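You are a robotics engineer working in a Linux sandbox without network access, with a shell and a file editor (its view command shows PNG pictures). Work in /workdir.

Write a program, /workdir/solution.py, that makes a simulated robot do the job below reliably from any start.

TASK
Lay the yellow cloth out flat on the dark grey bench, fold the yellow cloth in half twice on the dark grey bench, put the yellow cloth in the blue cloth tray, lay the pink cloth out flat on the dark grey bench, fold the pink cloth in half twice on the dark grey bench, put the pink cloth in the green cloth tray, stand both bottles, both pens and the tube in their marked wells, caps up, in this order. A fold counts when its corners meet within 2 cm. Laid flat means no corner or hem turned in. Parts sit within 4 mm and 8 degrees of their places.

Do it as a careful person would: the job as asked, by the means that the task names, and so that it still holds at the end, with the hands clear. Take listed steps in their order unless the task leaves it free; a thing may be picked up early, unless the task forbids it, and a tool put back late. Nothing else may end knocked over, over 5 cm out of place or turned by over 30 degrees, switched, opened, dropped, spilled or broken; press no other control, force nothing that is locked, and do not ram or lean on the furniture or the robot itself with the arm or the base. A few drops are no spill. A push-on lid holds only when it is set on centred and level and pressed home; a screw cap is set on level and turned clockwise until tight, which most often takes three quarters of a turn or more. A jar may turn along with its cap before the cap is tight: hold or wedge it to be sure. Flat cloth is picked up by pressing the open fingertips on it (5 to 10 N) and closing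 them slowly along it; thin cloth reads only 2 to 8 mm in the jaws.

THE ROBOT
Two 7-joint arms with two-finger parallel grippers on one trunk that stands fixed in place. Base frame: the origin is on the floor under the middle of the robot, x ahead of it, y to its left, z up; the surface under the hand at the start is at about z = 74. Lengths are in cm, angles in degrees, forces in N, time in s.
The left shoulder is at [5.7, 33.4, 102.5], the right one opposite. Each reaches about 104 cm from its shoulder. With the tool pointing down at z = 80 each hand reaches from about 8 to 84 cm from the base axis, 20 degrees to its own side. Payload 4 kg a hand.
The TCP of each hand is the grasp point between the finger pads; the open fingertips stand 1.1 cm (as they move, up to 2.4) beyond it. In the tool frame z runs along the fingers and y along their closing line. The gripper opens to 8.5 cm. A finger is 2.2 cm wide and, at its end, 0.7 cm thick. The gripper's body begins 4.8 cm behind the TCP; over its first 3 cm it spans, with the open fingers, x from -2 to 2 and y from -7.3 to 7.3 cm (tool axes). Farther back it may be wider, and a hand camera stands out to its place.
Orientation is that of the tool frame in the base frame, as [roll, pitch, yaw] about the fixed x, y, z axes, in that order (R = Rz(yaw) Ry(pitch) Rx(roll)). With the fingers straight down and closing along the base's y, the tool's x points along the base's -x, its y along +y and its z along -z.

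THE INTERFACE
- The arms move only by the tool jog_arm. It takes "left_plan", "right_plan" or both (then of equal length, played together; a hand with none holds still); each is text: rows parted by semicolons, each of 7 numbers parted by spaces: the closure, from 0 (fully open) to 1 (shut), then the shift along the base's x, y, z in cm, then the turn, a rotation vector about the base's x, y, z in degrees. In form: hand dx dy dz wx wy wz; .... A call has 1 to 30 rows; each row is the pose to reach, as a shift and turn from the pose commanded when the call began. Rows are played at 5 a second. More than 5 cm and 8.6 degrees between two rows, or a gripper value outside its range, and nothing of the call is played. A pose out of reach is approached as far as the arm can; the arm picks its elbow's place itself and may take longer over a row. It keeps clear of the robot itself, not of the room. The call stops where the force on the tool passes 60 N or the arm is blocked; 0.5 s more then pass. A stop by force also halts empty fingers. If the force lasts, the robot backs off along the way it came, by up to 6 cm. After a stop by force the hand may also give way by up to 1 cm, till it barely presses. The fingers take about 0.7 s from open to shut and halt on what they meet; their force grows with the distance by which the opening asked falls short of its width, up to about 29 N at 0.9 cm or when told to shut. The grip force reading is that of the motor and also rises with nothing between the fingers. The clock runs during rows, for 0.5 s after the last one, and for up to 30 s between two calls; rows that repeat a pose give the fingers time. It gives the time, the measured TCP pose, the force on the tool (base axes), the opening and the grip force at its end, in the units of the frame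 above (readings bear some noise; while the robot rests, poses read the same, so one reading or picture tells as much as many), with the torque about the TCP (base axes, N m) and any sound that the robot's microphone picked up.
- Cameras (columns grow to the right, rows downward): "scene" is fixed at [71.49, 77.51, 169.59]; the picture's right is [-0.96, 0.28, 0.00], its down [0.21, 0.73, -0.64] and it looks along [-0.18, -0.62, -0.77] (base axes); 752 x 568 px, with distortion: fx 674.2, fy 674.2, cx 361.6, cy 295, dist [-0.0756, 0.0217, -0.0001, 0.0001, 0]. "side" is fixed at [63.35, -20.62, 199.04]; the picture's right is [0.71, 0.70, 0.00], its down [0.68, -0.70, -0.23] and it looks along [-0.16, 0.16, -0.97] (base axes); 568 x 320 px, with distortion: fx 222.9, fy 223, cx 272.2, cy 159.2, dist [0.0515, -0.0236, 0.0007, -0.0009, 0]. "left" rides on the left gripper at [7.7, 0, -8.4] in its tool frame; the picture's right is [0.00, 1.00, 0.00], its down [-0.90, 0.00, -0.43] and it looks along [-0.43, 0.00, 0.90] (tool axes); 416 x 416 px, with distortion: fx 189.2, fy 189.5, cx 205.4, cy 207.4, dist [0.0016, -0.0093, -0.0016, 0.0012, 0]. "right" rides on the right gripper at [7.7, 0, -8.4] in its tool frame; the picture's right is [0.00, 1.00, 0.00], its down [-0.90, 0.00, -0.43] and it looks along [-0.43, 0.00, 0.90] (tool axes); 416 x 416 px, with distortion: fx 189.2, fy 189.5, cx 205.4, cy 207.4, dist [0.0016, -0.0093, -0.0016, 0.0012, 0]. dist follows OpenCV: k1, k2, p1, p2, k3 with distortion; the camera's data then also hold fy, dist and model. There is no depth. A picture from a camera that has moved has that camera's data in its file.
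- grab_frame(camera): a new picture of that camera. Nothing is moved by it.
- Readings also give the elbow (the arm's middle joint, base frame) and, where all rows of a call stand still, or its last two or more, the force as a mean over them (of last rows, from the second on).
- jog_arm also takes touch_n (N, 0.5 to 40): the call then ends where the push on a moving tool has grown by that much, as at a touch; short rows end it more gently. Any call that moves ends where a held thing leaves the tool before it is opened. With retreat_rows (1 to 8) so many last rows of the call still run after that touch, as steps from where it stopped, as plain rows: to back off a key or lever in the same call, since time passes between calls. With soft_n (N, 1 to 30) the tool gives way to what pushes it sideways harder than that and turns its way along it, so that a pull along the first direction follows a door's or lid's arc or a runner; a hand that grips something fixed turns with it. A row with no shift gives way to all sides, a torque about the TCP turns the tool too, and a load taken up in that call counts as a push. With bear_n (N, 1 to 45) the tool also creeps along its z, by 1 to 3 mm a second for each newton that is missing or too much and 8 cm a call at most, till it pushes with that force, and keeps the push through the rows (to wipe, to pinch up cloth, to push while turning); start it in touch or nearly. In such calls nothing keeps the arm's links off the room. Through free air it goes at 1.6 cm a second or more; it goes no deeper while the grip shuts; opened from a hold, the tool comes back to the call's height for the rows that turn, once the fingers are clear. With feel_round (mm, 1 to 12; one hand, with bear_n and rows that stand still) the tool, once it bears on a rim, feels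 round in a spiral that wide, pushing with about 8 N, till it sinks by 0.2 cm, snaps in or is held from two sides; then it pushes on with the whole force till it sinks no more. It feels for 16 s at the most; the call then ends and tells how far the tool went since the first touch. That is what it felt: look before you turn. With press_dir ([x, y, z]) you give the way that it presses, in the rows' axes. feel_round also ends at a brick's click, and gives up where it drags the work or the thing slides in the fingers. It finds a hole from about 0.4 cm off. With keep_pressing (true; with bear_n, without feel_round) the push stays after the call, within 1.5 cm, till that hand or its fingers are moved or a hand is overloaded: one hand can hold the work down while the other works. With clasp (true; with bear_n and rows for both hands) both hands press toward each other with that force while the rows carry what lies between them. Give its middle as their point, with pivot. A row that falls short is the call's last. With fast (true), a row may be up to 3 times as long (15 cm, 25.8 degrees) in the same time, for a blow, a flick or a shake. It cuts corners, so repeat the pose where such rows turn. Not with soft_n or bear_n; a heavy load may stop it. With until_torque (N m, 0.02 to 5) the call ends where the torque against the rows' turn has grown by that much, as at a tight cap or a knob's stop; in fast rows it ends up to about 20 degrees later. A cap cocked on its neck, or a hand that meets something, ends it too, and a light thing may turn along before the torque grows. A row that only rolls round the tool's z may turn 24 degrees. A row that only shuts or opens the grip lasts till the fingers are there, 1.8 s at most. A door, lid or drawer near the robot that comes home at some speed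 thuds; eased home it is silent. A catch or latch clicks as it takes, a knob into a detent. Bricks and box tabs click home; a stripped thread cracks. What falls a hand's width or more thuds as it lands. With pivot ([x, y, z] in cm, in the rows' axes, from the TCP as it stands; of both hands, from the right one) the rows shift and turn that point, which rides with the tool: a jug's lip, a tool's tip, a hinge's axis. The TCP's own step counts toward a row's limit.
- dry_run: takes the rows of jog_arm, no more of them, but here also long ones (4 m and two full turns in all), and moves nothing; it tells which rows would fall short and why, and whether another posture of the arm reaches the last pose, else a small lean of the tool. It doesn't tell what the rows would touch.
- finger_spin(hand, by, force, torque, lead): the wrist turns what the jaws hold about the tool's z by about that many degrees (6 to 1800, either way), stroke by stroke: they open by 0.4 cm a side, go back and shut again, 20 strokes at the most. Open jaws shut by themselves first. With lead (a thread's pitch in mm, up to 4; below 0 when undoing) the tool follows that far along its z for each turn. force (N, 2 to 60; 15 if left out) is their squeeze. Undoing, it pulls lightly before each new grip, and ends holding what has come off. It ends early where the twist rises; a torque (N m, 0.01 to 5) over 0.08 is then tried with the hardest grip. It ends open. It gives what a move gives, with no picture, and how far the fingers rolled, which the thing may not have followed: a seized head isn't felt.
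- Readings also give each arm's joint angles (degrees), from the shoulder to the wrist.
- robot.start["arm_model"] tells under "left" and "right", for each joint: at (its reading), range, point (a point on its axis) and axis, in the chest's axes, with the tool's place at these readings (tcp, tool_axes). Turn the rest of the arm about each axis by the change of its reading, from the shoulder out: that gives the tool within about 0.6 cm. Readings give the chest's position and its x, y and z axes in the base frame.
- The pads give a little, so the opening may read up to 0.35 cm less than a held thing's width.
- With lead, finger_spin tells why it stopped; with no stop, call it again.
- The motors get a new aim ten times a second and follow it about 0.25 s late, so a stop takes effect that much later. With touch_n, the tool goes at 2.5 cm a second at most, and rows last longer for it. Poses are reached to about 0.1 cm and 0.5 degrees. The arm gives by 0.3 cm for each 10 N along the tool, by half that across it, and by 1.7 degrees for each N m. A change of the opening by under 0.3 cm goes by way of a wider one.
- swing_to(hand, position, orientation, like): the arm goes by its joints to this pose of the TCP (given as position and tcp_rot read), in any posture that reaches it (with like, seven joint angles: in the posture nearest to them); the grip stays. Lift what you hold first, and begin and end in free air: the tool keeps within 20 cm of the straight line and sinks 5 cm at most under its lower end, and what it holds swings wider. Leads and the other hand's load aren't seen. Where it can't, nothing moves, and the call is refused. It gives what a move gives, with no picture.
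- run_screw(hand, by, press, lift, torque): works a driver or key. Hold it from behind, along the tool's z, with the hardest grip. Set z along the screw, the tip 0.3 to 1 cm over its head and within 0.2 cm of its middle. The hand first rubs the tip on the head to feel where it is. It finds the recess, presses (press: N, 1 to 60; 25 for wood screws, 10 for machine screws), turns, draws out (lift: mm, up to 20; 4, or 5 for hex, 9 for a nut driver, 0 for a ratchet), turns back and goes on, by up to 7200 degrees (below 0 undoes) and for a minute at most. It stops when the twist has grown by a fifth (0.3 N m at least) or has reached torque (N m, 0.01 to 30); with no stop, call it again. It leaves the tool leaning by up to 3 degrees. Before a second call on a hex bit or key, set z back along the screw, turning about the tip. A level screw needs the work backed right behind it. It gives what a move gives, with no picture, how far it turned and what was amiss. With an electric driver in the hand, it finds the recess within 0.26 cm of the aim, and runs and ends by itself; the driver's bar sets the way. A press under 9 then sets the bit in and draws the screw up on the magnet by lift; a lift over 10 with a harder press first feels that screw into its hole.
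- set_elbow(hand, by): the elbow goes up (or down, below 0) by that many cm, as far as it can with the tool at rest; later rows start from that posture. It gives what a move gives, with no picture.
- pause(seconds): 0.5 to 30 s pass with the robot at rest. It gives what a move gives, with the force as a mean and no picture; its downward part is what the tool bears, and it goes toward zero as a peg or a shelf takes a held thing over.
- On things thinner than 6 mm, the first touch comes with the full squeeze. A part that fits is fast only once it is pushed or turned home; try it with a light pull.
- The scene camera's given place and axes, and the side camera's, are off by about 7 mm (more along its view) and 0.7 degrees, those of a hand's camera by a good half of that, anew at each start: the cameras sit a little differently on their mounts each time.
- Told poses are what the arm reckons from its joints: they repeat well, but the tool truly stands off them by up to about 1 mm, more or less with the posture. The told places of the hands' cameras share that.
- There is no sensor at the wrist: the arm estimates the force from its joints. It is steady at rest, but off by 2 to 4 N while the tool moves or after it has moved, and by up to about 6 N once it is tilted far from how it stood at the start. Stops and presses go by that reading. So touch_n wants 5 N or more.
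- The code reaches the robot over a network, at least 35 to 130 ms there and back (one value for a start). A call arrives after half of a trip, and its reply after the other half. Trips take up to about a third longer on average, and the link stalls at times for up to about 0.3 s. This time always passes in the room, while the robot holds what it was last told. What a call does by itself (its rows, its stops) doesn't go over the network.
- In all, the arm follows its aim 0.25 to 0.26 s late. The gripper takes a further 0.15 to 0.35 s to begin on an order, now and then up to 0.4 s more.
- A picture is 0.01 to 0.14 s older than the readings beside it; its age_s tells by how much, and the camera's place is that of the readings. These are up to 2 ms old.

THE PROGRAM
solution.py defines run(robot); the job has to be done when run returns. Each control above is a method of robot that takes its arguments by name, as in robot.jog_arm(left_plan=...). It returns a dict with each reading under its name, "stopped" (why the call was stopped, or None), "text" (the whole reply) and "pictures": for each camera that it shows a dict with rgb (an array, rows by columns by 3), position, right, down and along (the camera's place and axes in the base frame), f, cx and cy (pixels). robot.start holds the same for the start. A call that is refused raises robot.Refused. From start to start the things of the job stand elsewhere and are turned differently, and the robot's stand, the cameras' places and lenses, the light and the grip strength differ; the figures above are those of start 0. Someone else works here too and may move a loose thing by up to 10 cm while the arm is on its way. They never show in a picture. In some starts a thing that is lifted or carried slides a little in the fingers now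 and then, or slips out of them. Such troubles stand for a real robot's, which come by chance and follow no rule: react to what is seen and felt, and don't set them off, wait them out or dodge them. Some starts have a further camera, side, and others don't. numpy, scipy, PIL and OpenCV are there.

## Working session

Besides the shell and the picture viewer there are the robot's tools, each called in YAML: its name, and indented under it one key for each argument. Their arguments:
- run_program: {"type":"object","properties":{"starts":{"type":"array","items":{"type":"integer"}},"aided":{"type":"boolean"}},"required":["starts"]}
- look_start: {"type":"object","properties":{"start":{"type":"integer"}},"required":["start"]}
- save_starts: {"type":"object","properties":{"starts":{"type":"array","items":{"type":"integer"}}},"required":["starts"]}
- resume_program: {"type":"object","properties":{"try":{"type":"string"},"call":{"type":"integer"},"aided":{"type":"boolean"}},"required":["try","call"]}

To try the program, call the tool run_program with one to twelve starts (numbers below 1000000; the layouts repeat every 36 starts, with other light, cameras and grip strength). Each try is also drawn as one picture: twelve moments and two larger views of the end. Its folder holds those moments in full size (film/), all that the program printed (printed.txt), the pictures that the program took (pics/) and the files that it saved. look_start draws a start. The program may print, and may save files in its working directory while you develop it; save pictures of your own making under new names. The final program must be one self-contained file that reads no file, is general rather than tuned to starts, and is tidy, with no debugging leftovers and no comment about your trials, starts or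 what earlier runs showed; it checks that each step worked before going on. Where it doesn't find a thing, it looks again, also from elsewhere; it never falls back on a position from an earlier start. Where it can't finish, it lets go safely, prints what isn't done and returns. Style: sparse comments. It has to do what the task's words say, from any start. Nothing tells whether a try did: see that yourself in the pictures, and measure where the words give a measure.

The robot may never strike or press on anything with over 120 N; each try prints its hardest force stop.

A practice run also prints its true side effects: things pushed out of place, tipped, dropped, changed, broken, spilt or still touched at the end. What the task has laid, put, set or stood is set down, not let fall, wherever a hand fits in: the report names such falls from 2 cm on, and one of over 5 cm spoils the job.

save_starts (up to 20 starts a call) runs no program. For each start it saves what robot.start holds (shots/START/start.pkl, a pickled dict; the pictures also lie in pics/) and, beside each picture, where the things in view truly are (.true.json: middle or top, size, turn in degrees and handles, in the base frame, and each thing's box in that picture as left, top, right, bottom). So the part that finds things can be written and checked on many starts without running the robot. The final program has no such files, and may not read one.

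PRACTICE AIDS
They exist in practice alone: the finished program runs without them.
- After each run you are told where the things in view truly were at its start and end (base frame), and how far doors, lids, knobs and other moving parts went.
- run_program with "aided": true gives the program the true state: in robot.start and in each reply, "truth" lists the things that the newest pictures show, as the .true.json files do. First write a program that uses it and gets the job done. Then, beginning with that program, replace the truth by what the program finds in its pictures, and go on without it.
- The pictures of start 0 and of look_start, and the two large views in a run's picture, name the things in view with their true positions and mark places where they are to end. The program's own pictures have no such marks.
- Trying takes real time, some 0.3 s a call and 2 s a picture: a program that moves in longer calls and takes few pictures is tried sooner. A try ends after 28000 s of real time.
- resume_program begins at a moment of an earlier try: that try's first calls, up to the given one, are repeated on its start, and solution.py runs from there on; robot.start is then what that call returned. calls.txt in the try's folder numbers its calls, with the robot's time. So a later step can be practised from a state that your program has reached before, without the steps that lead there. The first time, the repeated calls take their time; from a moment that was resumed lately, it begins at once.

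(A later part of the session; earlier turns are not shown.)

```bash
cd /workdir && sed -n 330,612p src/40_cloth.py; cat src/80_job.py
```

```text
            self.pluck({h: q for h, q in plan.items() if h not in flat}, (3.0, 1.9, 0.9)[patch.area > 290:])
        return all(self.holds(h) for h in plan)

    def carry(self, ways, step=3.0, **options):
        """Moves hands that hold the cloth; tells whether they all still do."""
        stopped = self.rig.move({h: [reaching(h, q) for q in way] for h, way in ways.items()}, step=step, **options)
        return not stopped and all(self.holds(h) for h in ways)

    def rise(self, hands):
        poses = {h: self.rig.pose(h) for h in hands}
        self.rig.withdraw({h: reaching(h, q.but(p=at(q.p, max(HIGH, q.p[2])))) for h, q in poses.items()}, step=4)

    def let_go(self, hands):
        """Lays down what the hands hold, along a slope toward the middle of the free space; opens them and rises."""
        rig = self.rig
        held = [rig.pose(h).p for h in hands if self.holds(h)]
        if held and held[0][2] > BENCH + 8:
            drop = held[0][2] - BENCH - 6.5
            slope = [np.sign(self.centre[0] - held[0][0]) * min(drop, 24), 0, -drop]
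            rig.move({h: reaching(h, rig.pose(h).shifted(slope)) for h in hands}, step=3)
        rig.play({h: [rig.pose(h).but(grip=closure(3))] * 3 for h in hands})
        self.rise(hands)

    def free_hands(self):
        holding = [h for h in HANDS if self.holds(h)]
        if holding:
            self.let_go(holding)
        self.rise(HANDS)

    def spread(self, way, span):
        """Sets the fingertips down and opens them along the cloth, which draws the pinched ridge flat."""
        def opened(q, width):
            return q.but(p=q.p + at(width / 2 * way, tip_length(width) - tip_length(0) - 0.25), grip=closure(width))

        self.press(HANDS)
        widths = [*np.linspace(0, span, 9)[1:], span, span]
        self.rig.play({h: [opened(self.rig.pose(h), width) for width in widths] for h in HANDS})

    def draw(self, way):
        """Takes the open hands on to the hem and draws the cloth along by it, which pulls out the last pleat."""
        rig = self.rig
        steps = [(0, 2.5, closure(PINCH)), (1.2, 3.5, closure(1.5)), (2.4, 3.5, 1.0), (2.4, 1.3, 1.0)]
        rig.withdraw({h: [rig.pose(h).shifted(at(d * way, z)).but(grip=grip) for d, z, grip in steps] for h in HANDS}, step=1)
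        self.slide(HANDS, 7 * way)

    def slide(self, hands, shift):
        """Presses the shut fingertips on the cloth, moves it along the bench and leaves it."""
        rig = self.rig
        self.press(hands)
        rig.move({h: rig.pose(h).shifted(at(shift, 0)) for h in hands}, step=1, **PRESS)
        rig.withdraw({h: reaching(h, rig.pose(h).but(p=at(rig.pose(h).p, BENCH + 9), grip=0.85)) for h in hands}, step=4)

    def release(self, hands, way, lean):
        """Opens the upper fingers off a fold that has been laid down, and draws the lower ones out from under it."""
        rig = self.rig
        angle = math.radians(max(lean, 28))
        off, back = at(-way * math.cos(angle), math.sin(angle)), at(way * math.sin(angle), math.cos(angle))
        rig.play({h: [rig.pose(h).shifted(w * (0.35 * off + 0.1 * UP)).but(grip=closure(w)) for w in (1, 2, 3, 3)] for h in hands})
        clear = {h: rig.pose(h).shifted(4 * back) for h in hands}
        rig.withdraw({h: [reaching(h, q), reaching(h, q.but(p=q.p + 5 * UP, lean=q.lean + lean * way))] for h, q in clear.items()}, step=2)

    def trail(self, hand, patch, places, start, end):
        """Lifts the cloth by one hand, at the first of the places that suits, and lays it down from start to end."""
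        spots = [self.fold_spot(patch, xy) for xy in places]
        choices = [(cost + 0.4 * rank, q, spot) for rank, spot in enumerate(spots) for cost, q in self.grip_options(hand, spot)[:1]]
        if not choices:
            raise Trouble(f"the {patch.colour} cloth is out of reach")
        _, q, spot = min(choices, key=lambda choice: choice[0])
        self.rig.travel({OTHER[hand]: resting(OTHER[hand])})
        self.hover({hand: q})
        self.led, self.best, self.folds = np.zeros(2), 0, 0
        if self.take(patch, {hand: q}, {hand: spot}):
            q = self.rig.pose(hand)
            way = [q.but(p=at(q.p, BENCH + 14))]
            way += [q.but(p=at(xy, BENCH + z), lean=(0, 0)) for xy, z in ((q.p, 34), (start, 34), (end, 6.5))]
            self.carry({hand: way}, step=3.5)
        self.let_go([hand])

    def inner_places(self, patch):
        inner = MAP_CORNER + CELL * np.argwhere(patch.depth > 0.75 * patch.depth.max())
        return [inner.mean(0), *self.random.choice(inner, 5)]

    def hang(self, bulk, start, goal):
        """Peels the cloth off the bench and takes both hands to start, their line turned to the goal."""
        poses = {h: self.rig.pose(h) for h in HANDS}
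        turn = wrap(goal - bearing(line_of(poses)))
        middle = (poses["left"].p + poses["right"].p)[:2] / 2
        peeled = at(middle + 0.8 * bulk, BENCH + 14)
        stages = [turned(poses, 0, peeled)]
        for part in np.linspace(0, 1, 2 + int(abs(turn) / 25))[1:]:
            stages.append(turned(poses, part * turn, at(peeled + part * (start - peeled), peeled[2] + part ** 0.5 * (start[2] - peeled[2]))))
        return stages[-1] if self.carry({h: [stage[h] for stage in stages] for h in HANDS}, step=3.5) else None

    def lay(self, patch, spots, flip):
        """Hangs the cloth between both hands, draws it taut and lays it down along x; flipped, its other face comes up."""
        rig = self.rig
        line = line_of({h: rig.pose(h) for h in HANDS})
        bulk = float((patch.middle - rig.pose("left").p[:2]) @ across(unit(line)))
        way = np.array([1.0 if (bulk > 0) != flip else -1.0, 0.0])
        by_hem = all(spot.flat for spot in spots.values())
        whole_hem = by_hem and norm(line) > CLOTH - 6
        centre = self.centre - [4 * (by_hem and way[0] < 0), 0]
        # The lower edge meets the bench at a low angle, so that it trails and is not turned under.
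        path = [(-25, 29.5), (-25, 26), (-25, 26), (-17, 23.3), (-1, 6), (2, 6)] if by_hem else [(-21, 32), (5, 6.5), (11, 6.5)]
        path += [(7, 5)] * (flip and by_hem)
        poses = self.hang(bulk * across(unit(line)), at(centre + path[0][0] * way, BENCH + path[0][1]), 90)
        self.led = way * (6 if flip or not by_hem else 1 if whole_hem else 3)
        if not poses:
            return
        room = max((CLOTH - 2 if whole_hem else 34) - norm(line), 1)
        rig.move({h: rig.pose(h).shifted([0, SIDE[h] * room / 2, 0]) for h in HANDS}, step=0.5, touch_n=5)
        half = min(norm(line_of({h: rig.pose(h) for h in HANDS})) / 2 - 0.25, 15.5)
        log("LAY whole", whole_hem, "way", way[0], "span", norm(line), "taut", 2 * half + 0.5, "flip", flip)  #D
        ways = {h: [poses[h].but(p=at(centre + d * way + [0, SIDE[h] * half], BENCH + z)) for d, z in path] for h in HANDS}
        with_care = by_hem and not flip and all(abs(heading(poses[h].yaw)[1]) > 0.9 for h in HANDS)
        for h in HANDS if with_care else ():
            ways[h][-1] = ways[h][-1].but(lean=(0, 0 if half > 10.5 else poses[h].lean[1]))
            ways[h].append(ways[h][-1].shifted(at(-2.5 * way, -3.0)))
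        if self.carry(ways, step=4.3 if by_hem else 3.5) and with_care:
            self.spread(way, PINCH)
            self.draw(way)

    def spy(self, what):  #D
        self.rig.call("grab_frame", camera="scene")  #D
        t = self.rig.thing(self.colour + " cloth")  #D
        log("SPY", what, t and t["top_z"], t and t["own_corners"])  #D

    def unmoved(self, patch, views):
        """Whether the views show the cloth where it was; a doubt that a second overview has cleared is not raised again."""
        shade, seen = blend(views, [v.shade(patch.colour) for v in views], patch.level)
        near = seen & (cv2.dilate(patch.mask, np.ones((41, 41))) > 0)
        wrong = cv2.erode((near & ((shade > 0) != (patch.mask > 0))).astype(np.uint8), np.ones((7, 7)))
        log("UNMOVED", wrong.sum() * CELL ** 2)  #D
        if wrong.sum() * CELL ** 2 < 6 or norm(patch.middle - self.doubted) < 0.4:
            return True
        self.doubted = patch.middle
        return False

    def to_middle(self, patch, view, spot):
        """The shift along its closing line that takes the spot halfway between the hems; a pleat is at the end that led."""
        closing, steps = spot.closings[0], np.arange(-15.5, 15.5, 0.05)
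        strip = [[at(spot.xy + d * closing + aside * across(closing), patch.level - 0.1) for aside in (-0.4, 0, 0.4)] for d in steps]
        shade, seen = view.read(view.shade(patch.colour), np.array(strip))
        inside = steps[shade.mean(1) > 0]
        if not seen.all() or len(inside) < 2 or abs(np.ptp(inside) - CLOTH) > 1.5:
            return np.zeros(2)
        pleat = max(0, CLOTH - np.ptp(inside)) * unit(self.led) @ closing
        log("MIDDLE", view.hand, inside[0], inside[-1], "pleat", float(pleat))  #D
        return (inside[0] + inside[-1] + pleat) / 2 * closing

    # ---- steps

    def smooth(self, patch, flip=False):
        """Lays the cloth down anew by the best two spots; when that has long brought no gain, it is shaken up."""
        self.best, self.stale = max(self.best, patch.area), 0 if patch.area > self.best + 25 else self.stale + 1
        self.folds, stuck = 0, self.stale > 4
        if patch.area < 560:
            self.led = 6 * unit(self.led)
        plan, spots = self.choose(patch) if patch.area > 600 or not stuck else (None, None)
        log("ROUND", "stale", self.stale, plan and [(np.round(spots[h].xy, 1).tolist(), spots[h].flat) for h in HANDS])  #D
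        if not plan:
            return self.fetch(patch)
        self.hover(plan)
        if self.take(patch, plan, spots):
            self.lay(patch, spots, flip or stuck)
        if flip or stuck:
            self.best = 0
        if any(self.rig.grip[h] > 0.9 for h in HANDS):
            self.let_go(HANDS)

    def fetch(self, patch):
        """Draws the cloth through the middle of the free space by one end, which also undoes its folds."""
        hand = "left" if patch.middle[1] > max(0, self.centre[1] - 8) else "right"
        ring = MAP_CORNER + CELL * outline(patch.depth > min(2.5, 0.7 * patch.depth.max()))
        ends = [ring[np.argmax(ring @ heading(angle))] for angle in self.random.permutation([45, 135, 225, 315])]
        self.trail(hand, patch, ends + self.inner_places(patch), self.centre + [16, -6 * SIDE[hand]], self.centre + [-8, 6 * SIDE[hand]])

    def turn_out(self, ear):
        """Clamps a tip that curls up, bends it the other way and lays it down; False if no tip stood up to be clamped."""
        rig, out = self.rig, ear.out
        hinge = ear.corner - max(EAR, ear.size - 0.3) * out
        first = "left" if ear.corner[1] > self.centre[1] else "right"

        def tip(yaw, s, height, lean=0, width=0.0):
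            return by_tip(pose(np.zeros(3), yaw, -lean * out, closure(width)), hinge + (s + width / 2) * out, height)

        choices = [(hand, yaw, bent, back) for back in (50, 35, 20) for bent in ((-11, 8, 55), (-13, 6.5, 35))
                   for hand in (first, OTHER[first]) for yaw in sorted(yaws_for(hand, out), key=lambda yaw: abs(abs(yaw) - 146))]
        for hand, yaw, bent, back in choices:
            way = [tip(yaw, *step) for step in [(-1.5, 3.5), (-8, 8, 25), bent, bent, (-6, 7, 0.8 * back), (-1, 3.5, 0.9 * back), (0.6, 1.2, back)]]
            if all(in_reach(hand, q) and gap(q.spheres(), self.obstacles) > 0.3 for q in way) and rig.can_follow(hand, way):
                break
        else:
            return False
        log("EAR", ear.corner, ear.size, hand, yaw, bent, back)  #D
        rig.travel({OTHER[hand]: resting(OTHER[hand]).shifted([0, 8 * SIDE[OTHER[hand]], 0])})
        self.hover({hand: tip(yaw, -3, 6, width=3.5)})
        rig.move({hand: [tip(yaw, -3, height, width=3.5) for height in (3, 0.35, 0.35)]}, step=3)
        rig.move({hand: tip(yaw, 0.1, 0.35, width=3.5)}, step=0.7, hold=1)
        rig.play({hand: [tip(yaw, 0.1, 0.35, width=width) for width in (2.8, 2.1, 1.4, 0.8, 0.4)]})
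        self.shut([hand], 1)
        caught = self.holds(hand)
        log("CAUGHT", caught, rig.width(hand))  #D
        if caught:
            rig.move({hand: way}, step=2)
        here = rig.pose(hand).but(grip=closure(1.5))
        rig.play({hand: [here.shifted([0, 0, 0.6])] * 3})
        rig.withdraw({hand: [here.shifted(at(1.5 * out, 2.1)), here.shifted(at(1.5 * out, 8))]}, step=2)
        return caught

    def fold(self, patch, first, goal_x):
        """Lifts the cloth along a middle line and lays the two hanging halves down together."""
        rig = self.rig
        lines = [(patch.middles[k], patch.middles[k + 2]) for k in (0, 1)]
        a, b = min(lines, key=lambda line: abs(unit(line[1] - line[0])[0]) if first else norm(line[1] - line[0]))
        along = unit(b - a)
        inset, goal = (FROM_SIDE, 90) if first else ((norm(b - a) - 10.4) / 2, 180)
        ends = [Spot(xy, [across(along)], True, NARROW) for xy in (a + inset * along, b - inset * along)]
        choices = [(*self.pair_plan(spots, goal), spots) for spots in (dict(zip(HANDS, ends)), dict(zip(HANDS, ends[::-1])))]
        _, plan, spots = min(choices, key=lambda choice: choice[0])
        log("FOLD", first, "variant", 1, plan and [(np.round(q.p, 1).tolist(), round(q.yaw), np.round(q.lean).tolist()) for q in plan.values()])  #D
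        if not plan:
            return self.fetch(patch)
        self.hover(plan)
        views = {h: rig.look(h) for h in HANDS}
        if not self.unmoved(patch, list(views.values())):
            return
        shifts = {h: self.to_middle(patch, views[h], spots[h]) for h in HANDS}
        shifts = shifts if first else dict.fromkeys(HANDS, sum(shifts.values()) / 2)
        gripped = self.take(patch, {h: q.shifted(at(shifts[h], 0)) for h, q in plan.items()}, spots, doubled=not first)
        self.led = np.zeros(2)
        if not gripped or not (first or min(map(rig.width, HANDS)) > BOTH_LAYERS):
            log("UNDO", rig.width("left"), rig.width("right"))  #D
            self.spread(np.zeros(2), NARROW)
            return self.rise(HANDS)
        self.folds = 1 if first else 2
        poses = self.hang(np.zeros(2), at((a + b) / 2, BENCH + 17), goal)
        if poses:
            ways, way, lean = self.runway(poses, first, goal_x)
            steady = self.carry({h: ways[h][:1] for h in HANDS}, step=2.5, hold=3)
            self.spy("hanging")  #D
            if steady and self.carry(ways, step=2.5):
                return self.release(HANDS, way, lean)
        self.let_go(HANDS)

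    def put_in(self, patch, tray):
        """Clamps the last fold with one finger under it and draws the cloth over the rim; False if it must be laid out anew."""
        rig, hand = self.rig, "right"
        k = int(np.argmin(patch.middles[:, 1]))
        nose, out = patch.middles[k], unit(patch.middles[k] - patch.middles[k - 2])
        way = min((unit(edge) for edge in tray - np.roll(tray, 1, 0)), key=lambda edge: edge[1])
        lacking = max(self.rim_beside(nose[0]) + 11.3, tray[:, 1].max() + 3) - nose[1]
        log("NOSE", nose, out, "lacking", float(lacking))  #D
        if lacking > 11:
            return False
        rig.travel({"left": resting("left")})
        if lacking > 0:
            q = reaching(hand, by_tip(pose(np.zeros(3), -180, grip=1.0), patch.middles[k - 2] + 3 * out, 1.6))
            self.hover({hand: q})
            rig.move({hand: q})
            self.slide([hand], np.array([0, lacking + 1.5]))
            return True

        def at_nose(s, height, width):
            return reaching(hand, slanted(nose + s * out, height, out, 54, width))

        self.hover({hand: at_nose(1.2, 0.15, 3.2)})
        if not self.unmoved(patch, [rig.look(hand)]):
            return True
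        rig.move({hand: at_nose(1.2, 0.15, 3.2)}, step=2.5, hold=1)
        rig.move({hand: at_nose(-0.7, 0.15, 3.2)}, step=0.5, hold=1)
        rig.play({hand: [at_nose(*step) for step in ((-0.7, 0.2, 2.4), (-0.8, 0.3, 1.7), (-1.0, 0.3, 1.2), (-1.2, 0.3, 0.8), (-1.3, 0.3, 0.6))]})
        if rig.width(hand) > 0.95:
            self.release([hand], out, 54)
            return False
        self.shut([hand], 1)
        path = [(-13, 4.2, 54), (-7, 4.2, 54), (0, 3.0, 45), (4.5, 1.3, 40), (6.2, 1.3, 40)]
        ways = [at_nose(1, 3.0, 0.6)] + [slanted(tray.mean(0) + d * way, height, way, lean, 0.6) for d, height, lean in path]
        if self.holds(hand) and self.carry({hand: [q.but(grip=1.0) for q in ways]}, step=1.5):
            self.release([hand], way, 40)
        else:
            self.let_go([hand])
        return True


# ---------------------------------------------------------------- the job

TRAYS = {"yellow": "blue", "pink": "green"}
ROUNDS = 60
ROUNDS = 30  #D


def survey(rig):
    """Pictures of the whole bench from both hands."""
    views = []
    for x, y, yaw, lean in ((42, 14, 60, 0), (57, 22, 160, 20), (44, 36, 235, 0)):
        rig.travel({h: reaching(h, pose([x, y * SIDE[h], BENCH + 32], yaw * SIDE[h], (lean, 0))) for h in HANDS})
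        views += [rig.look(h) for h in HANDS]
    return views


def free_place(item, others, edge, box):
    """The nearest place for the thing's foot beyond the edge and clear of the others, within a box known to be bench."""
    best = math.inf, None
    for xy in itertools.product(*(np.arange(low + 2, high - 2, 1.5) for low, high in zip(*box))):
        moved = item._replace(foot=item.foot + at(xy - item.middle[:2], 0))
        spheres = moved.spheres()
        if spheres[:, 1].min() > edge + 1 and spheres[:, 1].max() < box[1][1]:
            cost = 0.1 * norm(moved.foot - item.foot) + max(0, 5 - gap(spheres, others)) ** 2 + 0.2 * max(0, 34 - xy[0], xy[0] - 66)
            best = min(best, (cost, moved.foot), key=lambda place: place[0])
    return best[1]


class Job:
    def __init__(self, rig):
        self.rig = rig
        self.kit, self.cloths = Kit(rig), Cloths(rig)
        self.trays, self.heaps = {}, {}
        self.to_fold, self.surveys = list(TRAYS), 0

    def prepare(self):
        rig = self.rig
        views = [View(rig.robot.start["pictures"][h], h, rig.mount[h]) for h in HANDS if h in rig.robot.start["pictures"]]
        views += survey(rig)
        for h in HANDS:
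            own = [v for v in views if v.hand == h]
            rig.mount[h], rig.grey[h] = calibrate(own), np.median([v.grey for v in own], axis=0)
        pickle.dump([(v.hand, v.picture) for v in views], open("views.pkl", "wb"))  #D
        self.arrange(views)

    def arrange(self, views):
        """Finds everything and frees a part of the bench beside the trays."""
        cloths = self.cloths
        self.surveys += 1
        for colour in TRAYS.values():
            tray = find_tray(views, colour)
            self.trays[colour] = self.look_at_tray(colour, np.array([52.0, -34.0]))[0] if tray is None else tray
        rims = np.concatenate(list(self.trays.values()))
        cloths.near_edge = cloths.near_edge or rims[:, 0].min() - 3.5
        cloths.centre = np.array([max(46, cloths.near_edge + 21), rims[:, 1].max() + 17.5])
        log("zone", cloths.centre, cloths.near_edge)  #D
        self.heaps = {colour: find_patch(views, colour, BENCH + 1) or cloths.observe(colour, level=BENCH + 1) for colour in self.to_fold}
        self.kit.locate_all(views)
        self.clear_kit()
        self.note_obstacles()
        for colour in self.to_fold[1:]:
            self.park(colour)
            self.note_obstacles(self.heaps[colour])

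    def look_at_tray(self, colour, around):
        for shift in [(0, 0), (10, 0), (-10, 0), (0, -12), (20, -8), (-18, 8)]:
            self.rig.travel({"right": overlooking("right", around + shift - [4, 0], 27, -180)})
            view = self.rig.look("right")
            tray = find_tray([view], colour)
            if tray is not None:
                return tray, view
        raise Trouble(f"the {colour} tray was not found")

    def note_obstacles(self, parked=None):
        """The kit, the trays' rims, the row of boxes beyond the trays and a cloth that waits its turn."""
        rims = np.concatenate([np.linspace(tray, np.roll(tray, 1, 0), 14).reshape(-1, 2) for tray in self.trays.values()])
        boxes = [(x, self.trays["green"][:, 1].max() - 1, BENCH + 3, 3) for x in self.cloths.near_edge + np.arange(59, 75, 3)]
        cloth = [(*xy, BENCH + 1.5, 1) for xy in parked.rim[::8]] if parked else []
        self.cloths.rims = rims
        self.cloths.obstacles = np.concatenate([self.kit.obstacles(), [(*xy, BENCH + 1.7, 0.8) for xy in rims], boxes + cloth])

    def clear_kit(self):
        """Moves the bottles and pens that are in the cloths' way farther left."""
        kit = self.kit
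        cloth = np.array([(*xy, BENCH + 2, 0.5) for heap in self.heaps.values() for xy in heap.rim[::6]])
        known = np.concatenate([kit.obstacles()[:, :2], cloth[:, :2], *self.trays.values()])
        for kind in sorted(KIT, key=lambda kind: not kit.items[kind].standing):
            item = kit.items[kind]
            edge = self.cloths.centre[1] + 21.5
            if item.spheres()[:, 1].min() < edge:
                foot = free_place(item, np.concatenate([kit.obstacles(but=kind), cloth]), edge, (known.min(0), known.max(0)))
                log("ASIDE", kind.name, item.foot, foot)  #D
                if foot is not None:
                    kit.move_aside(kind, foot)

    def park(self, colour):
        """Takes a cloth to the far side of the bench, out of the other's way."""
        cloths, centre = self.cloths, self.cloths.centre
        room = min([8, *(y - centre[1] - 9 for x, y in self.heaps[self.to_fold[0]].rim if x > centre[0] + 22)])
        around = self.heaps[colour].middle
        for attempt in range(6):
            self.heaps[colour] = patch = cloths.observe(colour, around, BENCH + 1)
            log("PARK", patch.rim[:, 0].min() - centre[0])  #D
            if patch.rim[:, 0].min() > centre[0] + 23.5 - max(0, attempt - 1):
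                return
            around = centre + [33, -4]
            places = cloths.inner_places(patch)
            cloths.trail("left" if centre[1] > -4 else "right", patch, places, centre + [33, max(room, -4)], centre + [33, -8])
        raise Trouble(f"the {colour} cloth could not be moved aside")

    def see(self, colour, around, level):
        """The cloth's outline; if something has been moved into the free space, that is cleared first."""
        patch = self.cloths.observe(colour, around, level)
        if self.surveys < 4 and self.cloths.crowded(patch):
            self.arrange(survey(self.rig))
            patch = self.cloths.observe(colour, patch.middle, level)
        return patch

    def stow(self, patch):
        """Puts the folded cloth in its tray; tells whether it lies there, still folded."""
        colour = TRAYS[patch.colour]
        self.trays[colour] = self.look_at_tray(colour, self.trays[colour].mean(0))[0]
        self.note_obstacles()
        if not self.cloths.put_in(patch, self.trays[colour]):
            self.cloths.fetch(patch)
            return False
        self.trays[colour], view = self.look_at_tray(colour, self.trays[colour].mean(0))
        seen = find_patch([view], patch.colour, BENCH + 1.2)
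        if seen: self.cloths.report(seen, patch.colour)  #D
        if not seen:
            return False
        margin = min(cv2.pointPolygonTest(self.trays[colour].astype(np.float32), tuple(xy), True) for xy in seen.rim)
        log("STOWED", self.trays[colour].mean(0), seen.middle, "margin", margin)  #D
        return margin > 0.2 and seen.spans(HALF, HALF, 1.6, 1.2, 2.0)

    def flatten_or_fold(self, patch, tries):
        """The next move for a cloth that is not folded: a corner is turned out, it is laid anew or, if flat, folded."""
        cloths = self.cloths
        ease = 0.05 * np.clip(tries["nearly flat"] - 2, 0, 6)
        flat, nearly = (patch.spans(CLOTH, CLOTH, 1.0 + more, 0.7 + more, 3.3) for more in (ease, 0.5))
        tries["nearly flat"] += nearly
        ear = (flat or nearly and patch.partings[1] > 0.95) and cloths.find_ear(patch)
        if ear:
            tries["corners"] += 1
            if tries["corners"] % 3 == 0:
                cloths.smooth(patch, flip=ear.size > 1.1)
            elif not cloths.turn_out(ear):
                cloths.smooth(patch, flip=True)
        elif flat:
            tries["corners"] = tries["second folds"] = 0
            cloths.fold(patch, True, 46)
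        else:
            cloths.smooth(patch)

    def put_away(self, colour):
        """Flat, folded twice and in its tray; begins anew where a step leaves the cloth untidy."""
        cloths, around, tries = self.cloths, self.heaps[colour].middle, Counter()
        cloths.led, cloths.best, cloths.folds = np.zeros(2), 0, 0
        for _ in range(ROUNDS):
            patch, around = self.see(colour, around, BENCH + (0.2, 0.4, 0.8)[cloths.folds]), None
            try:
                if not cloths.folds:
                    self.flatten_or_fold(patch, tries)
                elif cloths.folds == 2 and patch.spans(HALF, HALF, 1.0, 0.6, 1.1):
                    if self.stow(patch):
                        return self.to_fold.remove(colour)
                    around = patch.middle
                elif cloths.folds == 1 and tries["second folds"] < 3 and patch.spans(CLOTH, HALF, 1.2, 0.9, 2.0):
                    tries["second folds"] += 1
                    cloths.fold(patch, False, self.trays[TRAYS[colour]][:, 0].mean())
                else:
                    tries["nearly flat"] = 0
                    cloths.fetch(patch)
            except Trouble as trouble:
                print(f"Trying again: {trouble}.")
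                cloths.free_hands()
        raise Trouble(f"the {colour} cloth would not lie flat and fold neatly into its tray")

    def stand(self, kind):
        self.rig.travel({"right": resting("right")})
        self.kit.stand(kind)

    def clear_hands(self):
        if self.kit.taken:
            self.kit.set_down(*self.kit.taken)
        self.cloths.free_hands()
        self.rig.travel({h: resting(h) for h in HANDS})


def run(robot):
    job = Job(Rig(robot))
    steps = [("freeing the bench", job.prepare)]
    steps += [(f"the {colour} cloth", partial(job.put_away, colour)) for colour in TRAYS]
    steps += [(f"the {kind.name}", partial(job.stand, kind)) for kind in KIT]
    try:
        while steps:
            steps[0][1]()
            log("DONE", steps[0][0])  #D
            steps.pop(0)
    except (Trouble, robot.Refused) as trouble:
        print(f"Stopped: {trouble}. Not done: {', '.join(name for name, _ in steps)}.")
    try:
        job.clear_hands()
    except (Trouble, robot.Refused) as trouble:
        print(f"The hands could not be cleared: {trouble}.")
```

```bash
cd /workdir && cat src/50_find.py src/60_kit.py
```

```text
# ---------------------------------------------------------------- finding the trays and the kit

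BLOCK_HALF, BLOCK_TOP, WELL_FLOOR = np.array([8.5, 5.5]), BENCH + 3, BENCH + 0.5
Part = namedtuple("Part", "colour radius low high")
Kind = namedtuple("Kind", "name body cap well")
# Wells are given along the block's long and short side; each has a label in its thing's colour.
KIT = [
    Kind("alcohol bottle", Part("white", 1.8, 0, 7.0), Part("blue", 0.85, 7.0, 9.4), (-5.4, 2.55)),
    Kind("cleaner bottle", Part("red", 1.55, 0, 7.7), Part("white", 1.1, 7.7, 9.5), (0.25, 2.55)),
    Kind("flux pen", Part("orange", 0.8, 0, 10.0), Part("black", 0.8, 10.0, 12.5), (-2.65, -2.6)),
    Kind("oil pen", Part("blue", 0.8, 0, 10.0), Part("black", 0.8, 10.0, 12.5), (3.1, -2.6)),
    Kind("swab tube", Part("green", 1.3, 0, 7.2), Part("white", 1.3, 7.2, 8.2), (5.7, 2.55)),
]
PLAY = 0.12
LIKELY = 0.3


def find_tray(views, colour):
    """Corners of the tray's rim."""
    shade = blend(views, [v.shade(colour) for v in views], BENCH + 2.5)[0]
    for mask in itertools.islice(blobs(shade > 0), 4):
        box = cv2.minAreaRect((MAP_CORNER + CELL * outline(mask)).astype(np.float32))
        if 18 < min(box[1]) and max(box[1]) < 22.5:
            return cv2.boxPoints(box).astype(float)
    return None


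class Block(namedtuple("Block", "x y yaw")):
    @property
    def middle(self):
        return np.array([self.x, self.y])

    def place(self, local):
        return self.middle + np.asarray(local) @ [heading(self.yaw), heading(self.yaw + 90)]

    def covers(self, xy):
        return bool((np.abs([heading(self.yaw), heading(self.yaw + 90)] @ (xy - self.middle)) < BLOCK_HALF).all())

    def spheres(self):
        grid = np.stack(np.meshgrid(np.linspace(-7.2, 7.2, 11), np.linspace(-4.2, 4.2, 7)), -1).reshape(-1, 2)
        return np.array([(*xy, BLOCK_TOP - 1.4, 1.5) for xy in self.place(grid)])


def find_block(views, empty):
    """The block's rough place, from its white top, its coloured labels and its empty wells."""
    white, seen = blend(views, [v.shade("white") for v in views], BLOCK_TOP)
    white = cv2.resize((white * seen).astype(np.float32), None, fx=0.5, fy=0.5, interpolation=cv2.INTER_AREA)
    offsets = (np.moveaxis(np.indices((61, 61)), 0, -1) - 30) * 2 * CELL
    best = 0.4, None
    for yaw in range(0, 360, 4):
        local = offsets @ np.array([heading(yaw), heading(yaw + 90)]).T
        outside = (np.abs(local) - BLOCK_HALF).max(-1)
        pattern = np.where(outside < 0, 1.0, -1.0 * (outside < 1.2))
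        for kind in KIT:
            pattern[np.linalg.norm(local - kind.well, axis=-1) < kind.body.radius] = -3 * (kind in empty)
            if kind.body.colour != "white":
                pattern[(np.abs(local - kind.well + [0, kind.body.radius + 0.8]) < [2.0, 0.45]).all(-1)] = -1.5
        fit = cv2.filter2D(white, -1, (pattern / np.abs(pattern).sum()).astype(np.float32), borderType=cv2.BORDER_CONSTANT)
        if fit.max() > best[0]:
            best = fit.max(), Block(*MAP_CORNER + CELL * (2 * np.array(np.unravel_index(fit.argmax(), fit.shape)) + 0.5), yaw)
    log("block", best[1] and np.array(best[1]), float(best[0]))  #D
    return best[1]


def well_pixel(view, kind, near):
    """Where the picture shows the middle of an empty well's rim, if it is within 1 cm of near."""
    grid = (np.moveaxis(np.indices((141, 141)), 0, -1) - 70) * 0.05
    light, seen = view.read(np.log(view.hsv[..., 2] + 0.3), np.dstack([near + grid, np.full(grid.shape[:2], BLOCK_TOP)]))
    beyond = np.linalg.norm(grid[20:-20, 20:-20], axis=-1) - kind.body.radius - PLAY
    rim = beyond * np.exp(-(beyond / 0.2) ** 2)
    rim = np.where(rim > 0, rim / rim[rim > 0].sum(), -rim / rim[rim < 0].sum()).astype(np.float32)
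    fit = cv2.matchTemplate(light, rim, cv2.TM_CCORR)
    if fit.max() < 0.22 or not seen[np.linalg.norm(grid, axis=-1) < kind.body.radius + 0.6].all():
        return None
    peak = np.maximum(fit - 0.85 * fit.max(), 0)
    return view.project(at(near + (peak[..., None] * grid[50:-50, 50:-50]).sum((0, 1)) / peak.sum(), BLOCK_TOP))


def fit_block(views, block, empty, mount, remount):
    """The block's exact place from the rims of its wells; with remount, the camera's offset is refined too."""
    marks = [(view, kind, well_pixel(view, kind, block.place(kind.well))) for view in views for kind in empty]
    marks = [mark for mark in marks if mark[2] is not None]
    if len(marks) < max(1, len(views) * len(empty) * 0.6):
        return None, mount
    start = np.array([*block, *mount])

    def misses(guess):
        for view in views:
            view.remount(guess[3:])
        gaps = [view.on_level(pixel, BLOCK_TOP)[0] - Block(*guess[:3]).place(kind.well) for view, kind, pixel in marks]
        return np.concatenate([*gaps, (guess - start) * [0.002, 0.002, 0.01, *[0.06 if remount else 10] * 6]])

    best = least_squares(misses, start, loss="soft_l1", f_scale=0.06).x
    log("wells", len(marks), "block", best[:3], "mount", best[3:], "misses", np.round(misses(best)[:-9], 2))  #D
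    return Block(*best[:3]), best[3:]


def beyond_hull(points, window):
    """How far each pixel of the window lies outside the points' convex hull."""
    hull = cv2.convexHull(points.reshape(-1, 2).astype(np.float32))[:, 0]
    normals = (np.roll(hull, -1, 0) - hull)[:, ::-1] * np.float32([1, -1])
    normals /= np.linalg.norm(normals, axis=1, keepdims=True) + 1e-6
    pixels = np.moveaxis(np.mgrid[window][::-1], 0, -1).astype(np.float32)
    return (pixels @ normals.T - np.sum(hull * normals, 1)).max(-1)


class Item(namedtuple("Item", "kind foot axis")):
    @property
    def standing(self):
        return self.axis[2] > 0.7

    @property
    def middle(self):
        return self.foot + self.axis * self.kind.cap.high / 2

    def spheres(self):
        radius = self.kind.body.radius
        return np.array([(*(self.foot + h * self.axis), radius + 0.1) for h in np.linspace(radius, self.kind.cap.high - 0.7 * radius, 8)])

    def likeness(self, views):
        """How well the views show the body, the cap and a margin of another colour, each from -1 to 1."""
        parts = self.kind.body, self.kind.cap
        side = unit(np.cross(self.axis, [1, 0, 0] if self.standing else UP))
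        ring = np.array([heading(a) for a in range(0, 360, 20)]) @ [side, np.cross(self.axis, side)]
        sunk = (BLOCK_TOP - WELL_FLOOR) * (self.standing and self.foot[2] > BENCH + 0.3)
        ends = [[self.foot + max(h, sunk) * self.axis + part.radius * ring for h in (part.low, part.high)] for part in parts]
        sums = np.zeros((3, 2))
        for view in views:
            distance = float((self.middle - view.place) @ view.axes[:, 2])
            rims = view.project(ends)
            margin = 0.6 * view.focal[0] / max(distance, 1)
            low = np.maximum(np.floor(rims.min((0, 1, 2)) - margin - 1), 0).astype(int)
            high = np.minimum(np.ceil(rims.max((0, 1, 2)) + margin + 2), view.rgb.shape[1::-1]).astype(int)
            if distance < 7 or (high <= low).any():
                continue
            window = np.s_[low[1]:high[1], low[0]:high[0]]
            outside = [beyond_hull(rim, window) for rim in rims]
            covers = [np.clip(0.5 - d, 0, 1) for d in outside]
            front = int((view.place - self.foot) @ self.axis > parts[1].low)
            covers[1 - front] *= 1 - covers[front]
            covers.append(np.clip(0.5 + margin - np.minimum(*outside), 0, 1) * (1 - sum(covers)))
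            fits = [view.shade(part.colour)[window] for part in parts]
            fits.append(-np.max([fit for fit, part in zip(fits, parts) if not (sunk and part.colour == "white")], axis=0))
            for k, part in enumerate(parts):
                if part.colour == "white" and self.standing:  # upright white is as grey as the bench
                    covers[k] *= np.clip(0.5 - beyond_hull(rims[k, 1], window), 0, 1)
            sums += [((cover * fit)[view.clear[window]].sum(), cover[view.clear[window]].sum()) for cover, fit in zip(covers, fits)]
        return sums[:, 0] / (sums[:, 1] + 12)

    def refined(self, views):
        """The likeliest place nearby, and how likely it is."""
        def varied(change):
            if self.standing:
                return self._replace(foot=self.foot + at(change, 0))
            axis = at(heading(bearing(self.axis) + 10 * change[2]), 0)
            return self._replace(foot=self.middle + at(change, 0) - axis * self.kind.cap.high / 2, axis=axis)

        count = 2 if self.standing else 3
        simplex = np.vstack([np.full(count, -0.25), 0.6 * np.eye(count)])
        best = minimize(lambda change: -varied(change).likeness(views).sum(), np.zeros(count), method="Nelder-Mead",
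                        options={"initial_simplex": simplex, "xatol": 0.01, "fatol": 1e-3, "maxfev": 90})
        item = varied(best.x)
        fits = item.likeness(views)
        return item, float(min(fits.mean(), fits.min() + 0.7))


def guesses(kind, view):
    """Places where the thing would stand or lie, if a spot of its colours in the view were it."""
    radius = kind.body.radius
    for part in (kind.body, kind.cap):
        height = part.high if part.colour == "white" else (part.low + part.high) / 2
        mask = cv2.morphologyEx(((view.shade(part.colour) > 0) & view.clear).astype(np.uint8), cv2.MORPH_CLOSE, np.ones((3, 3)))
        for blob in itertools.islice(blobs(mask), 10 * (part.colour != "black")):
            pixels = np.argwhere(blob)[:, ::-1]
            if len(pixels) < 8 or view.rays(pixels)[:, 2].max() > -0.2:
                continue
            flat = view.on_level(pixels, BENCH + radius)
            spread, axes = np.linalg.eigh(np.cov(flat.T))
            if spread[0] < 4 and spread[1] < 40:
                yield Item(kind, at(view.on_level(pixels.mean(0), BENCH + height)[0], BENCH), UP)
                for turn in (0, 180) if part is kind.body else ():
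                    along = heading(bearing(axes[:, 1]) + turn)
                    yield Item(kind, at(flat.mean(0) - part.high / 2 * along, BENCH + radius), at(along, 0))


def find_item(kind, views, block):
    """The thing as it stands or lies on the bench; None if the views don't show it."""
    found = [item for view in views for item in guesses(kind, view) if not (block and block.covers(item.middle[:2]))]
    found.sort(key=lambda item: -item.likeness(views)[:2].sum())
    item, fit = max((item.refined(views) for item in found[:4]), key=lambda result: result[1], default=(None, 0))
    log("find", kind.name, item and np.round(item.middle, 2), item and np.round(item.axis, 2), fit, item and item.likeness(views))  #D
    return item if fit > LIKELY else None


# ---------------------------------------------------------------- the kit

KIT_YAWS = range(-15, 286, 15)
PROBES = [(0, 0), (0.3, 0), (-0.3, 0), (0, 0.25), (0, -0.25), (0.6, 0), (-0.6, 0), (0.9, 0), (-0.9, 0)]
Grip = namedtuple("Grip", "height yaw tilt end_yaw end_tilt")


def grip_pose(item, grip):
    """The open hand round the thing; it leans only about its closing line, so that the pads lie along the thing."""
    width = 2 * item.kind.body.radius
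    if item.standing:
        q = pose(np.zeros(3), grip.yaw, grip.tilt * heading(grip.yaw))
        q = q.but(p=item.foot + grip.height * UP - q.axes[:, 2])
    else:
        yaw = wrap(bearing(item.axis), grip.yaw, 180)
        q = touching((item.foot + grip.height * item.axis)[:2], yaw, grip.tilt * heading(yaw), width, BENCH + max(0.15, width / 2 - 1.2))
    return q.but(grip=closure(width + 2.4))


def end_pose(item, grip, foot):
    """The hand with the thing's foot at its new place."""
    start = grip_pose(item, grip)
    yaw = start.yaw + grip.end_yaw - grip.yaw if grip.end_tilt == grip.tilt and not item.standing else grip.end_yaw
    q = pose(np.zeros(3), yaw, grip.end_tilt * heading(yaw), closure(2 * item.kind.body.radius + 1.2))
    return q.but(p=foot - q.axes @ start.axes.T @ (item.foot - start.p))


class Kit:
    """The bottles, the pens and the tube, all handled by the left hand."""

    hand = "left"

    def __init__(self, rig):
        self.rig = rig
        self.block, self.measured = None, False
        self.items, self.placed = {}, []
        self.taken, self.blocked = None, []

    @property
    def empty(self):
        return [kind for kind in KIT if kind not in self.placed]

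    def in_well(self, kind):
        return Item(kind, at(self.block.place(kind.well), WELL_FLOOR), UP)

    def obstacles(self, but=None):
        things = [self.in_well(kind) if kind in self.placed else self.items.get(kind) for kind in KIT if kind is not but]
        return np.concatenate([thing.spheres() for thing in [self.block, *things] if thing] + [np.zeros((0, 4))])

    def raised(self, q, load=0.0):
        """The pose, high enough for the hand and a load that hangs so far below it to pass over the kit."""
        top = max([BENCH + 9.5] + [WELL_FLOOR + kind.cap.high for kind in self.placed])
        under = max(load, (q.p[2] - q.spheres()[:, 2] + q.spheres()[:, 3]).max())
        return q.but(p=at(q.p, max(q.p[2], top + 1.5 + under)))

    def way_to(self, q, load=0.0):
        here = self.rig.pose(self.hand)
        ends = [self.raised(here, load), self.raised(q, load)]
        return [reaching(self.hand, end.but(p=at(end.p, max(e.p[2] for e in ends)))) for end in ends] + [q]

    def go(self, q, load=0.0):
        way = self.way_to(q, load)
        if self.rig.move({self.hand: way}) and not (load and self.rig.width(self.hand) < 0.5):
            self.rig.travel({self.hand: way[1]})
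            self.rig.travel({self.hand: q})

    # ---- looking

    def view_of(self, xy, yaw, height, load=0.0):
        """A picture from about straight above a place."""
        q = pose(at(xy + 7.7 * heading(yaw), BENCH + height), yaw, grip=self.rig.grip[self.hand] if load else 0)
        self.go(reaching(self.hand, q), load)
        return self.rig.look(self.hand)

    def view_across(self, xy, yaw, height):
        """A picture that shows the side of a thing that stands there."""
        return self.view_of(xy - 9 * heading(yaw), yaw, height)

    def search(self, find, last=None):
        """Looks from place after place, first round where it last was, till find gives something for the views."""
        places = [(46, 22, 170), (46, 40, 120), (66, 36, 200), (66, 16, 150), (34, 30, 200), (44, 2, 120)]
        views = []
        for x, y, yaw in ([] if last is None else [(*last[:2] - 7 * heading(150), 150)]) + places:
            views.append(self.view_of(np.array([x, y]), yaw, 30))
            found = find(views)
            if found:
                return found
        return None

    def locate(self, kind, views=(), last=None):
        item = find_item(kind, views, self.block) or self.search(lambda views: find_item(kind, views, self.block), last)
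        if not item:
            raise Trouble(f"the {kind.name} was not found")
        self.items[kind] = item

    def locate_all(self, views):
        self.block = find_block(views, self.empty) or self.search(lambda views: find_block(views, self.empty))
        if not self.block:
            raise Trouble("the kit block was not found")
        for kind in KIT:
            self.locate(kind, views)

    def measure(self, load=0.0):
        """Finds the block's exact place; the first time from two sides, which also trues the camera."""
        rig, hand = self.rig, self.hand
        for attempt in range(3):
            near = float(np.clip(rig.pose(hand).yaw, 110, 230)) if attempt == 0 else 100 + 50 * attempt
            views = [self.view_of(self.block.middle, yaw, 20 + 6 * attempt + load, load) for yaw in ([near] if self.measured else [75, 250])]
            for rough in (self.block, None):
                rough = rough or find_block(views, self.empty)
                block, mount = fit_block(views, rough, self.empty, rig.mount[hand], not self.measured) if rough else (None, None)
                if block:
                    self.block, rig.mount[hand], self.measured = block, mount, True
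                    log("TRUE block", rig.thing("kit block") and [rig.thing("kit block")[k] for k in ("centre", "yaw")])  #D
                    return views
        raise Trouble("the wells were not found")

    # ---- choosing a grip

    def crowding(self, q, obstacles):
        spheres = q.spheres()
        room = min(gap(spheres, obstacles), (spheres[10:, 2] - spheres[10:, 3]).min() - BENCH)
        return math.inf if room < -0.3 else 4 * max(0, 1.2 - room) ** 2

    def grips(self, item, foot, upright):
        """The ways to take the thing and to set it down, cheapest first."""
        obstacles = self.obstacles(but=item.kind)
        if item.standing:
            starts = [(yaw, tilt, tilt) for tilt in range(-40, 41, 10) for yaw in KIT_YAWS]
        else:
            yaws = [yaw for yaw in bearing(item.axis) + np.arange(-360, 541, 180) if KIT_YAWS[0] - 20 < yaw < KIT_YAWS[-1] + 15]
            starts = [(yaw, -side * tilt, side * (90 * upright - tilt)) for yaw in yaws for tilt in (45, 38, 30, 20, 10, 0)
                      for side in [np.sign(heading(yaw) @ item.axis[:2])]]

        heights = (6.0, 8.5, 11.0) if item.kind.cap.high > 12 else (5.7, 6.8)

        def cost(q):
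            if not (in_reach(self.hand, q) and in_reach(self.hand, self.raised(q, 7))):
                return math.inf
            return self.crowding(q, obstacles) + norm(q.lean) / 25 + (abs(q.yaw - 146) / 110) ** 2 + max(0, 34 - norm(q.wrist - SHOULDER[self.hand])) / 6

        found, ends = [], {}
        for height, (yaw, tilt, end_tilt) in itertools.product(heights, starts):
            first = cost(grip_pose(item, Grip(height, yaw, tilt, 0, 0))) + 0.25 * (height - heights[0])
            for end_yaw in (KIT_YAWS if upright else [yaw]) if first < math.inf else ():
                grip, end = Grip(height, yaw, tilt, end_yaw, end_tilt), (height, end_yaw, end_tilt)
                if end not in ends:
                    q = end_pose(item, grip, foot)
                    ends[end] = cost(q) + 10 * sum(norm(q.axes - other.axes) < 0.6 for other in self.blocked)
                found.append((first + ends[end] + abs(end_yaw - yaw) / 150, grip))
        self.costs = sorted(found)[:1]  #D
        return [grip for total, grip in sorted(found) if total < math.inf]

    def plan(self, item, foot, upright):
        tried = []
        for grip in self.grips(item, foot, upright):
            if all(np.abs(np.subtract(grip, other))[1:].sum() > 25 for other in tried):
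                start, end = grip_pose(item, grip), end_pose(item, grip, foot)
                if self.rig.can_follow(self.hand, self.way_to(start) + [self.raised(start, 9), reaching(self.hand, self.raised(end, 9)), end]):
                    log("GRIP", item.kind.name, np.array(grip, float), "tried", len(tried))  #D
                    return grip
                tried.append(grip)
                if len(tried) > 40:
                    break
        raise Trouble(f"the hand has no way to take the {item.kind.name}")

    # ---- moves

    def holds(self, kind):
        return -0.6 < self.rig.width(self.hand) - 2 * kind.body.radius < 0.3

    def release(self, kind):
        rig, hand = self.rig, self.hand
        self.taken = None
        rig.play({hand: [rig.pose(hand).but(grip=closure(2 * kind.body.radius + 1.2))] * 3})
        rig.move({hand: reaching(hand, self.raised(rig.pose(hand)))}, step=3)

    def pick(self, kind, foot, upright):
        """Looks again from just above the thing, grips it and lifts it; gives the grip."""
        rig, hand, confirmed = self.rig, self.hand, False
        for _ in range(7):
            item = self.items[kind]
            grip = self.plan(item, foot, upright)
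            self.go(grip_pose(item, grip).shifted([0, 0, 7]))
            view = rig.look(hand)
            seen, fit = item.refined([view])
            log("LOOK", kind.name, seen.middle, seen.axis, fit, seen.likeness([view]), "TRUE", rig.thing(kind.name) and [rig.thing(kind.name)[k] for k in ("centre", "yaw", "tilt")])  #D
            if fit < (0.05 if confirmed else LIKELY):
                self.locate(kind, last=item.middle)
                confirmed = norm(self.items[kind].foot - item.foot) < 1.5
                continue
            self.items[kind] = seen
            if norm(seen.foot - item.foot) > 0.9:
                continue
            q = grip_pose(seen, grip)
            if not rig.move({hand: [q.shifted([0, 0, 4]), q]}, step=1.2):
                rig.play({hand: [q.but(grip=g) for g in np.linspace(q.grip, 1, 6)[1:]]})
                if self.holds(kind):
                    self.taken = kind, q
                    rig.move({hand: self.raised(q, 7).but(grip=1.0)}, step=2.5)
                    if self.holds(kind):
                        return grip
            self.release(kind)
            self.locate(kind, last=item.middle)
        raise Trouble(f"the {kind.name} could not be picked up")

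    def set_down(self, kind, q):
        """Lowers the thing till it touches the bench and lets go."""
        self.go(q.but(grip=1.0).shifted([0, 0, 3.5]), load=9)
        if self.holds(kind):
            self.rig.move({self.hand: q.but(grip=1.0).shifted([0, 0, -0.1])}, step=0.4, touch_n=7)
        self.release(kind)

    def insert(self, kind, q):
        """Lowers the thing into its well, probing beside the spot while it meets the rim; tells whether it is in."""
        rig, hand = self.rig, self.hand
        rim = BLOCK_TOP - WELL_FLOOR
        q = q.but(grip=1.0)
        self.go(q.shifted([0, 0, rim + 3.5]), load=9)
        rig.call("grab_frame", camera=hand); t = rig.thing(kind.name); log("HOVER", kind.name, "well", self.block.place(kind.well), "expect z", WELL_FLOOR + rim + 3.5 + kind.cap.high / 2, "TRUE", t and [t[k] for k in ("centre", "yaw", "tilt")])  #D
        for ahead, aside in PROBES:
            if not self.holds(kind):
                return False
            spot = q.p[:2] + ahead * heading(q.yaw) + aside * heading(q.yaw + 90)
            rig.move({hand: [q.but(p=at(spot, z)) for z in (rig.pose(hand).p[2], q.p[2] - 0.3)]}, step=0.35, touch_n=7)
            here = rig.pose(hand)
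            log("INSERT", kind.name, (ahead, aside), "height", here.p[2] - q.p[2])  #D
            if here.p[2] - q.p[2] < rim - 0.9:
                return self.holds(kind)
            rig.move({hand: here.but(p=at(here.p, max(here.p[2], q.p[2] + rim) + 0.5))})
            if here.p[2] - q.p[2] > rim + 1.6:
                self.blocked.append(q)
                break
        return False

    # ---- steps

    def move_aside(self, kind, foot):
        for _ in range(3):
            upright = self.items[kind].standing
            grip = self.pick(kind, foot, upright)
            item = self.items[kind]
            self.set_down(kind, end_pose(item, grip, foot))
            there = item._replace(foot=foot).middle
            self.locate(kind, [self.view_across(there[:2], 150, 24)], there)
            if norm((self.items[kind].middle - there)[:2]) < 3:
                return
        raise Trouble(f"the {kind.name} could not be moved aside")

    def stand(self, kind):
        self.measure()
        self.blocked = []
        for _ in range(6):
            grip = self.pick(kind, self.in_well(kind).foot, True)
            item = self.items[kind]
            if not self.insert(kind, end_pose(item, grip, self.in_well(kind).foot)) and self.holds(kind):
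                self.set_down(*self.taken)
                self.measure()
                continue
            self.placed.append(kind)
            self.release(kind)
            if self.stands(kind):
                return
            self.placed.pop()
            self.measure()
            if self.stands(kind):
                return self.placed.append(kind)
            self.locate(kind, last=self.block.middle)
        raise Trouble(f"the {kind.name} would not go into its well")

    def stands(self, kind):
        """Whether the well's dark mouth is filled and the thing's colour shows above it."""
        well, coloured = self.block.place(kind.well), int(kind.body.colour == "white")
        mouth = np.array([[at(well + part * kind.body.radius * heading(a), BLOCK_TOP) for a in range(0, 360, 30)] for part in (0.25, 0.6)])
        for yaw in (150, 90, 230, 30):
            view = self.view_across(well, yaw, 24)
            light = np.median(view.read(view.hsv[..., 2], mouth)[0])
            fit = self.in_well(kind).likeness([view])
            log("STANDS", kind.name, fit, float(light), "TRUE", self.rig.thing(kind.name) and [self.rig.thing(kind.name)[k] for k in ("centre", "tilt")])  #D
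            if light > 0.72 and fit[coloured] > -0.62:
                return True
        return False
```

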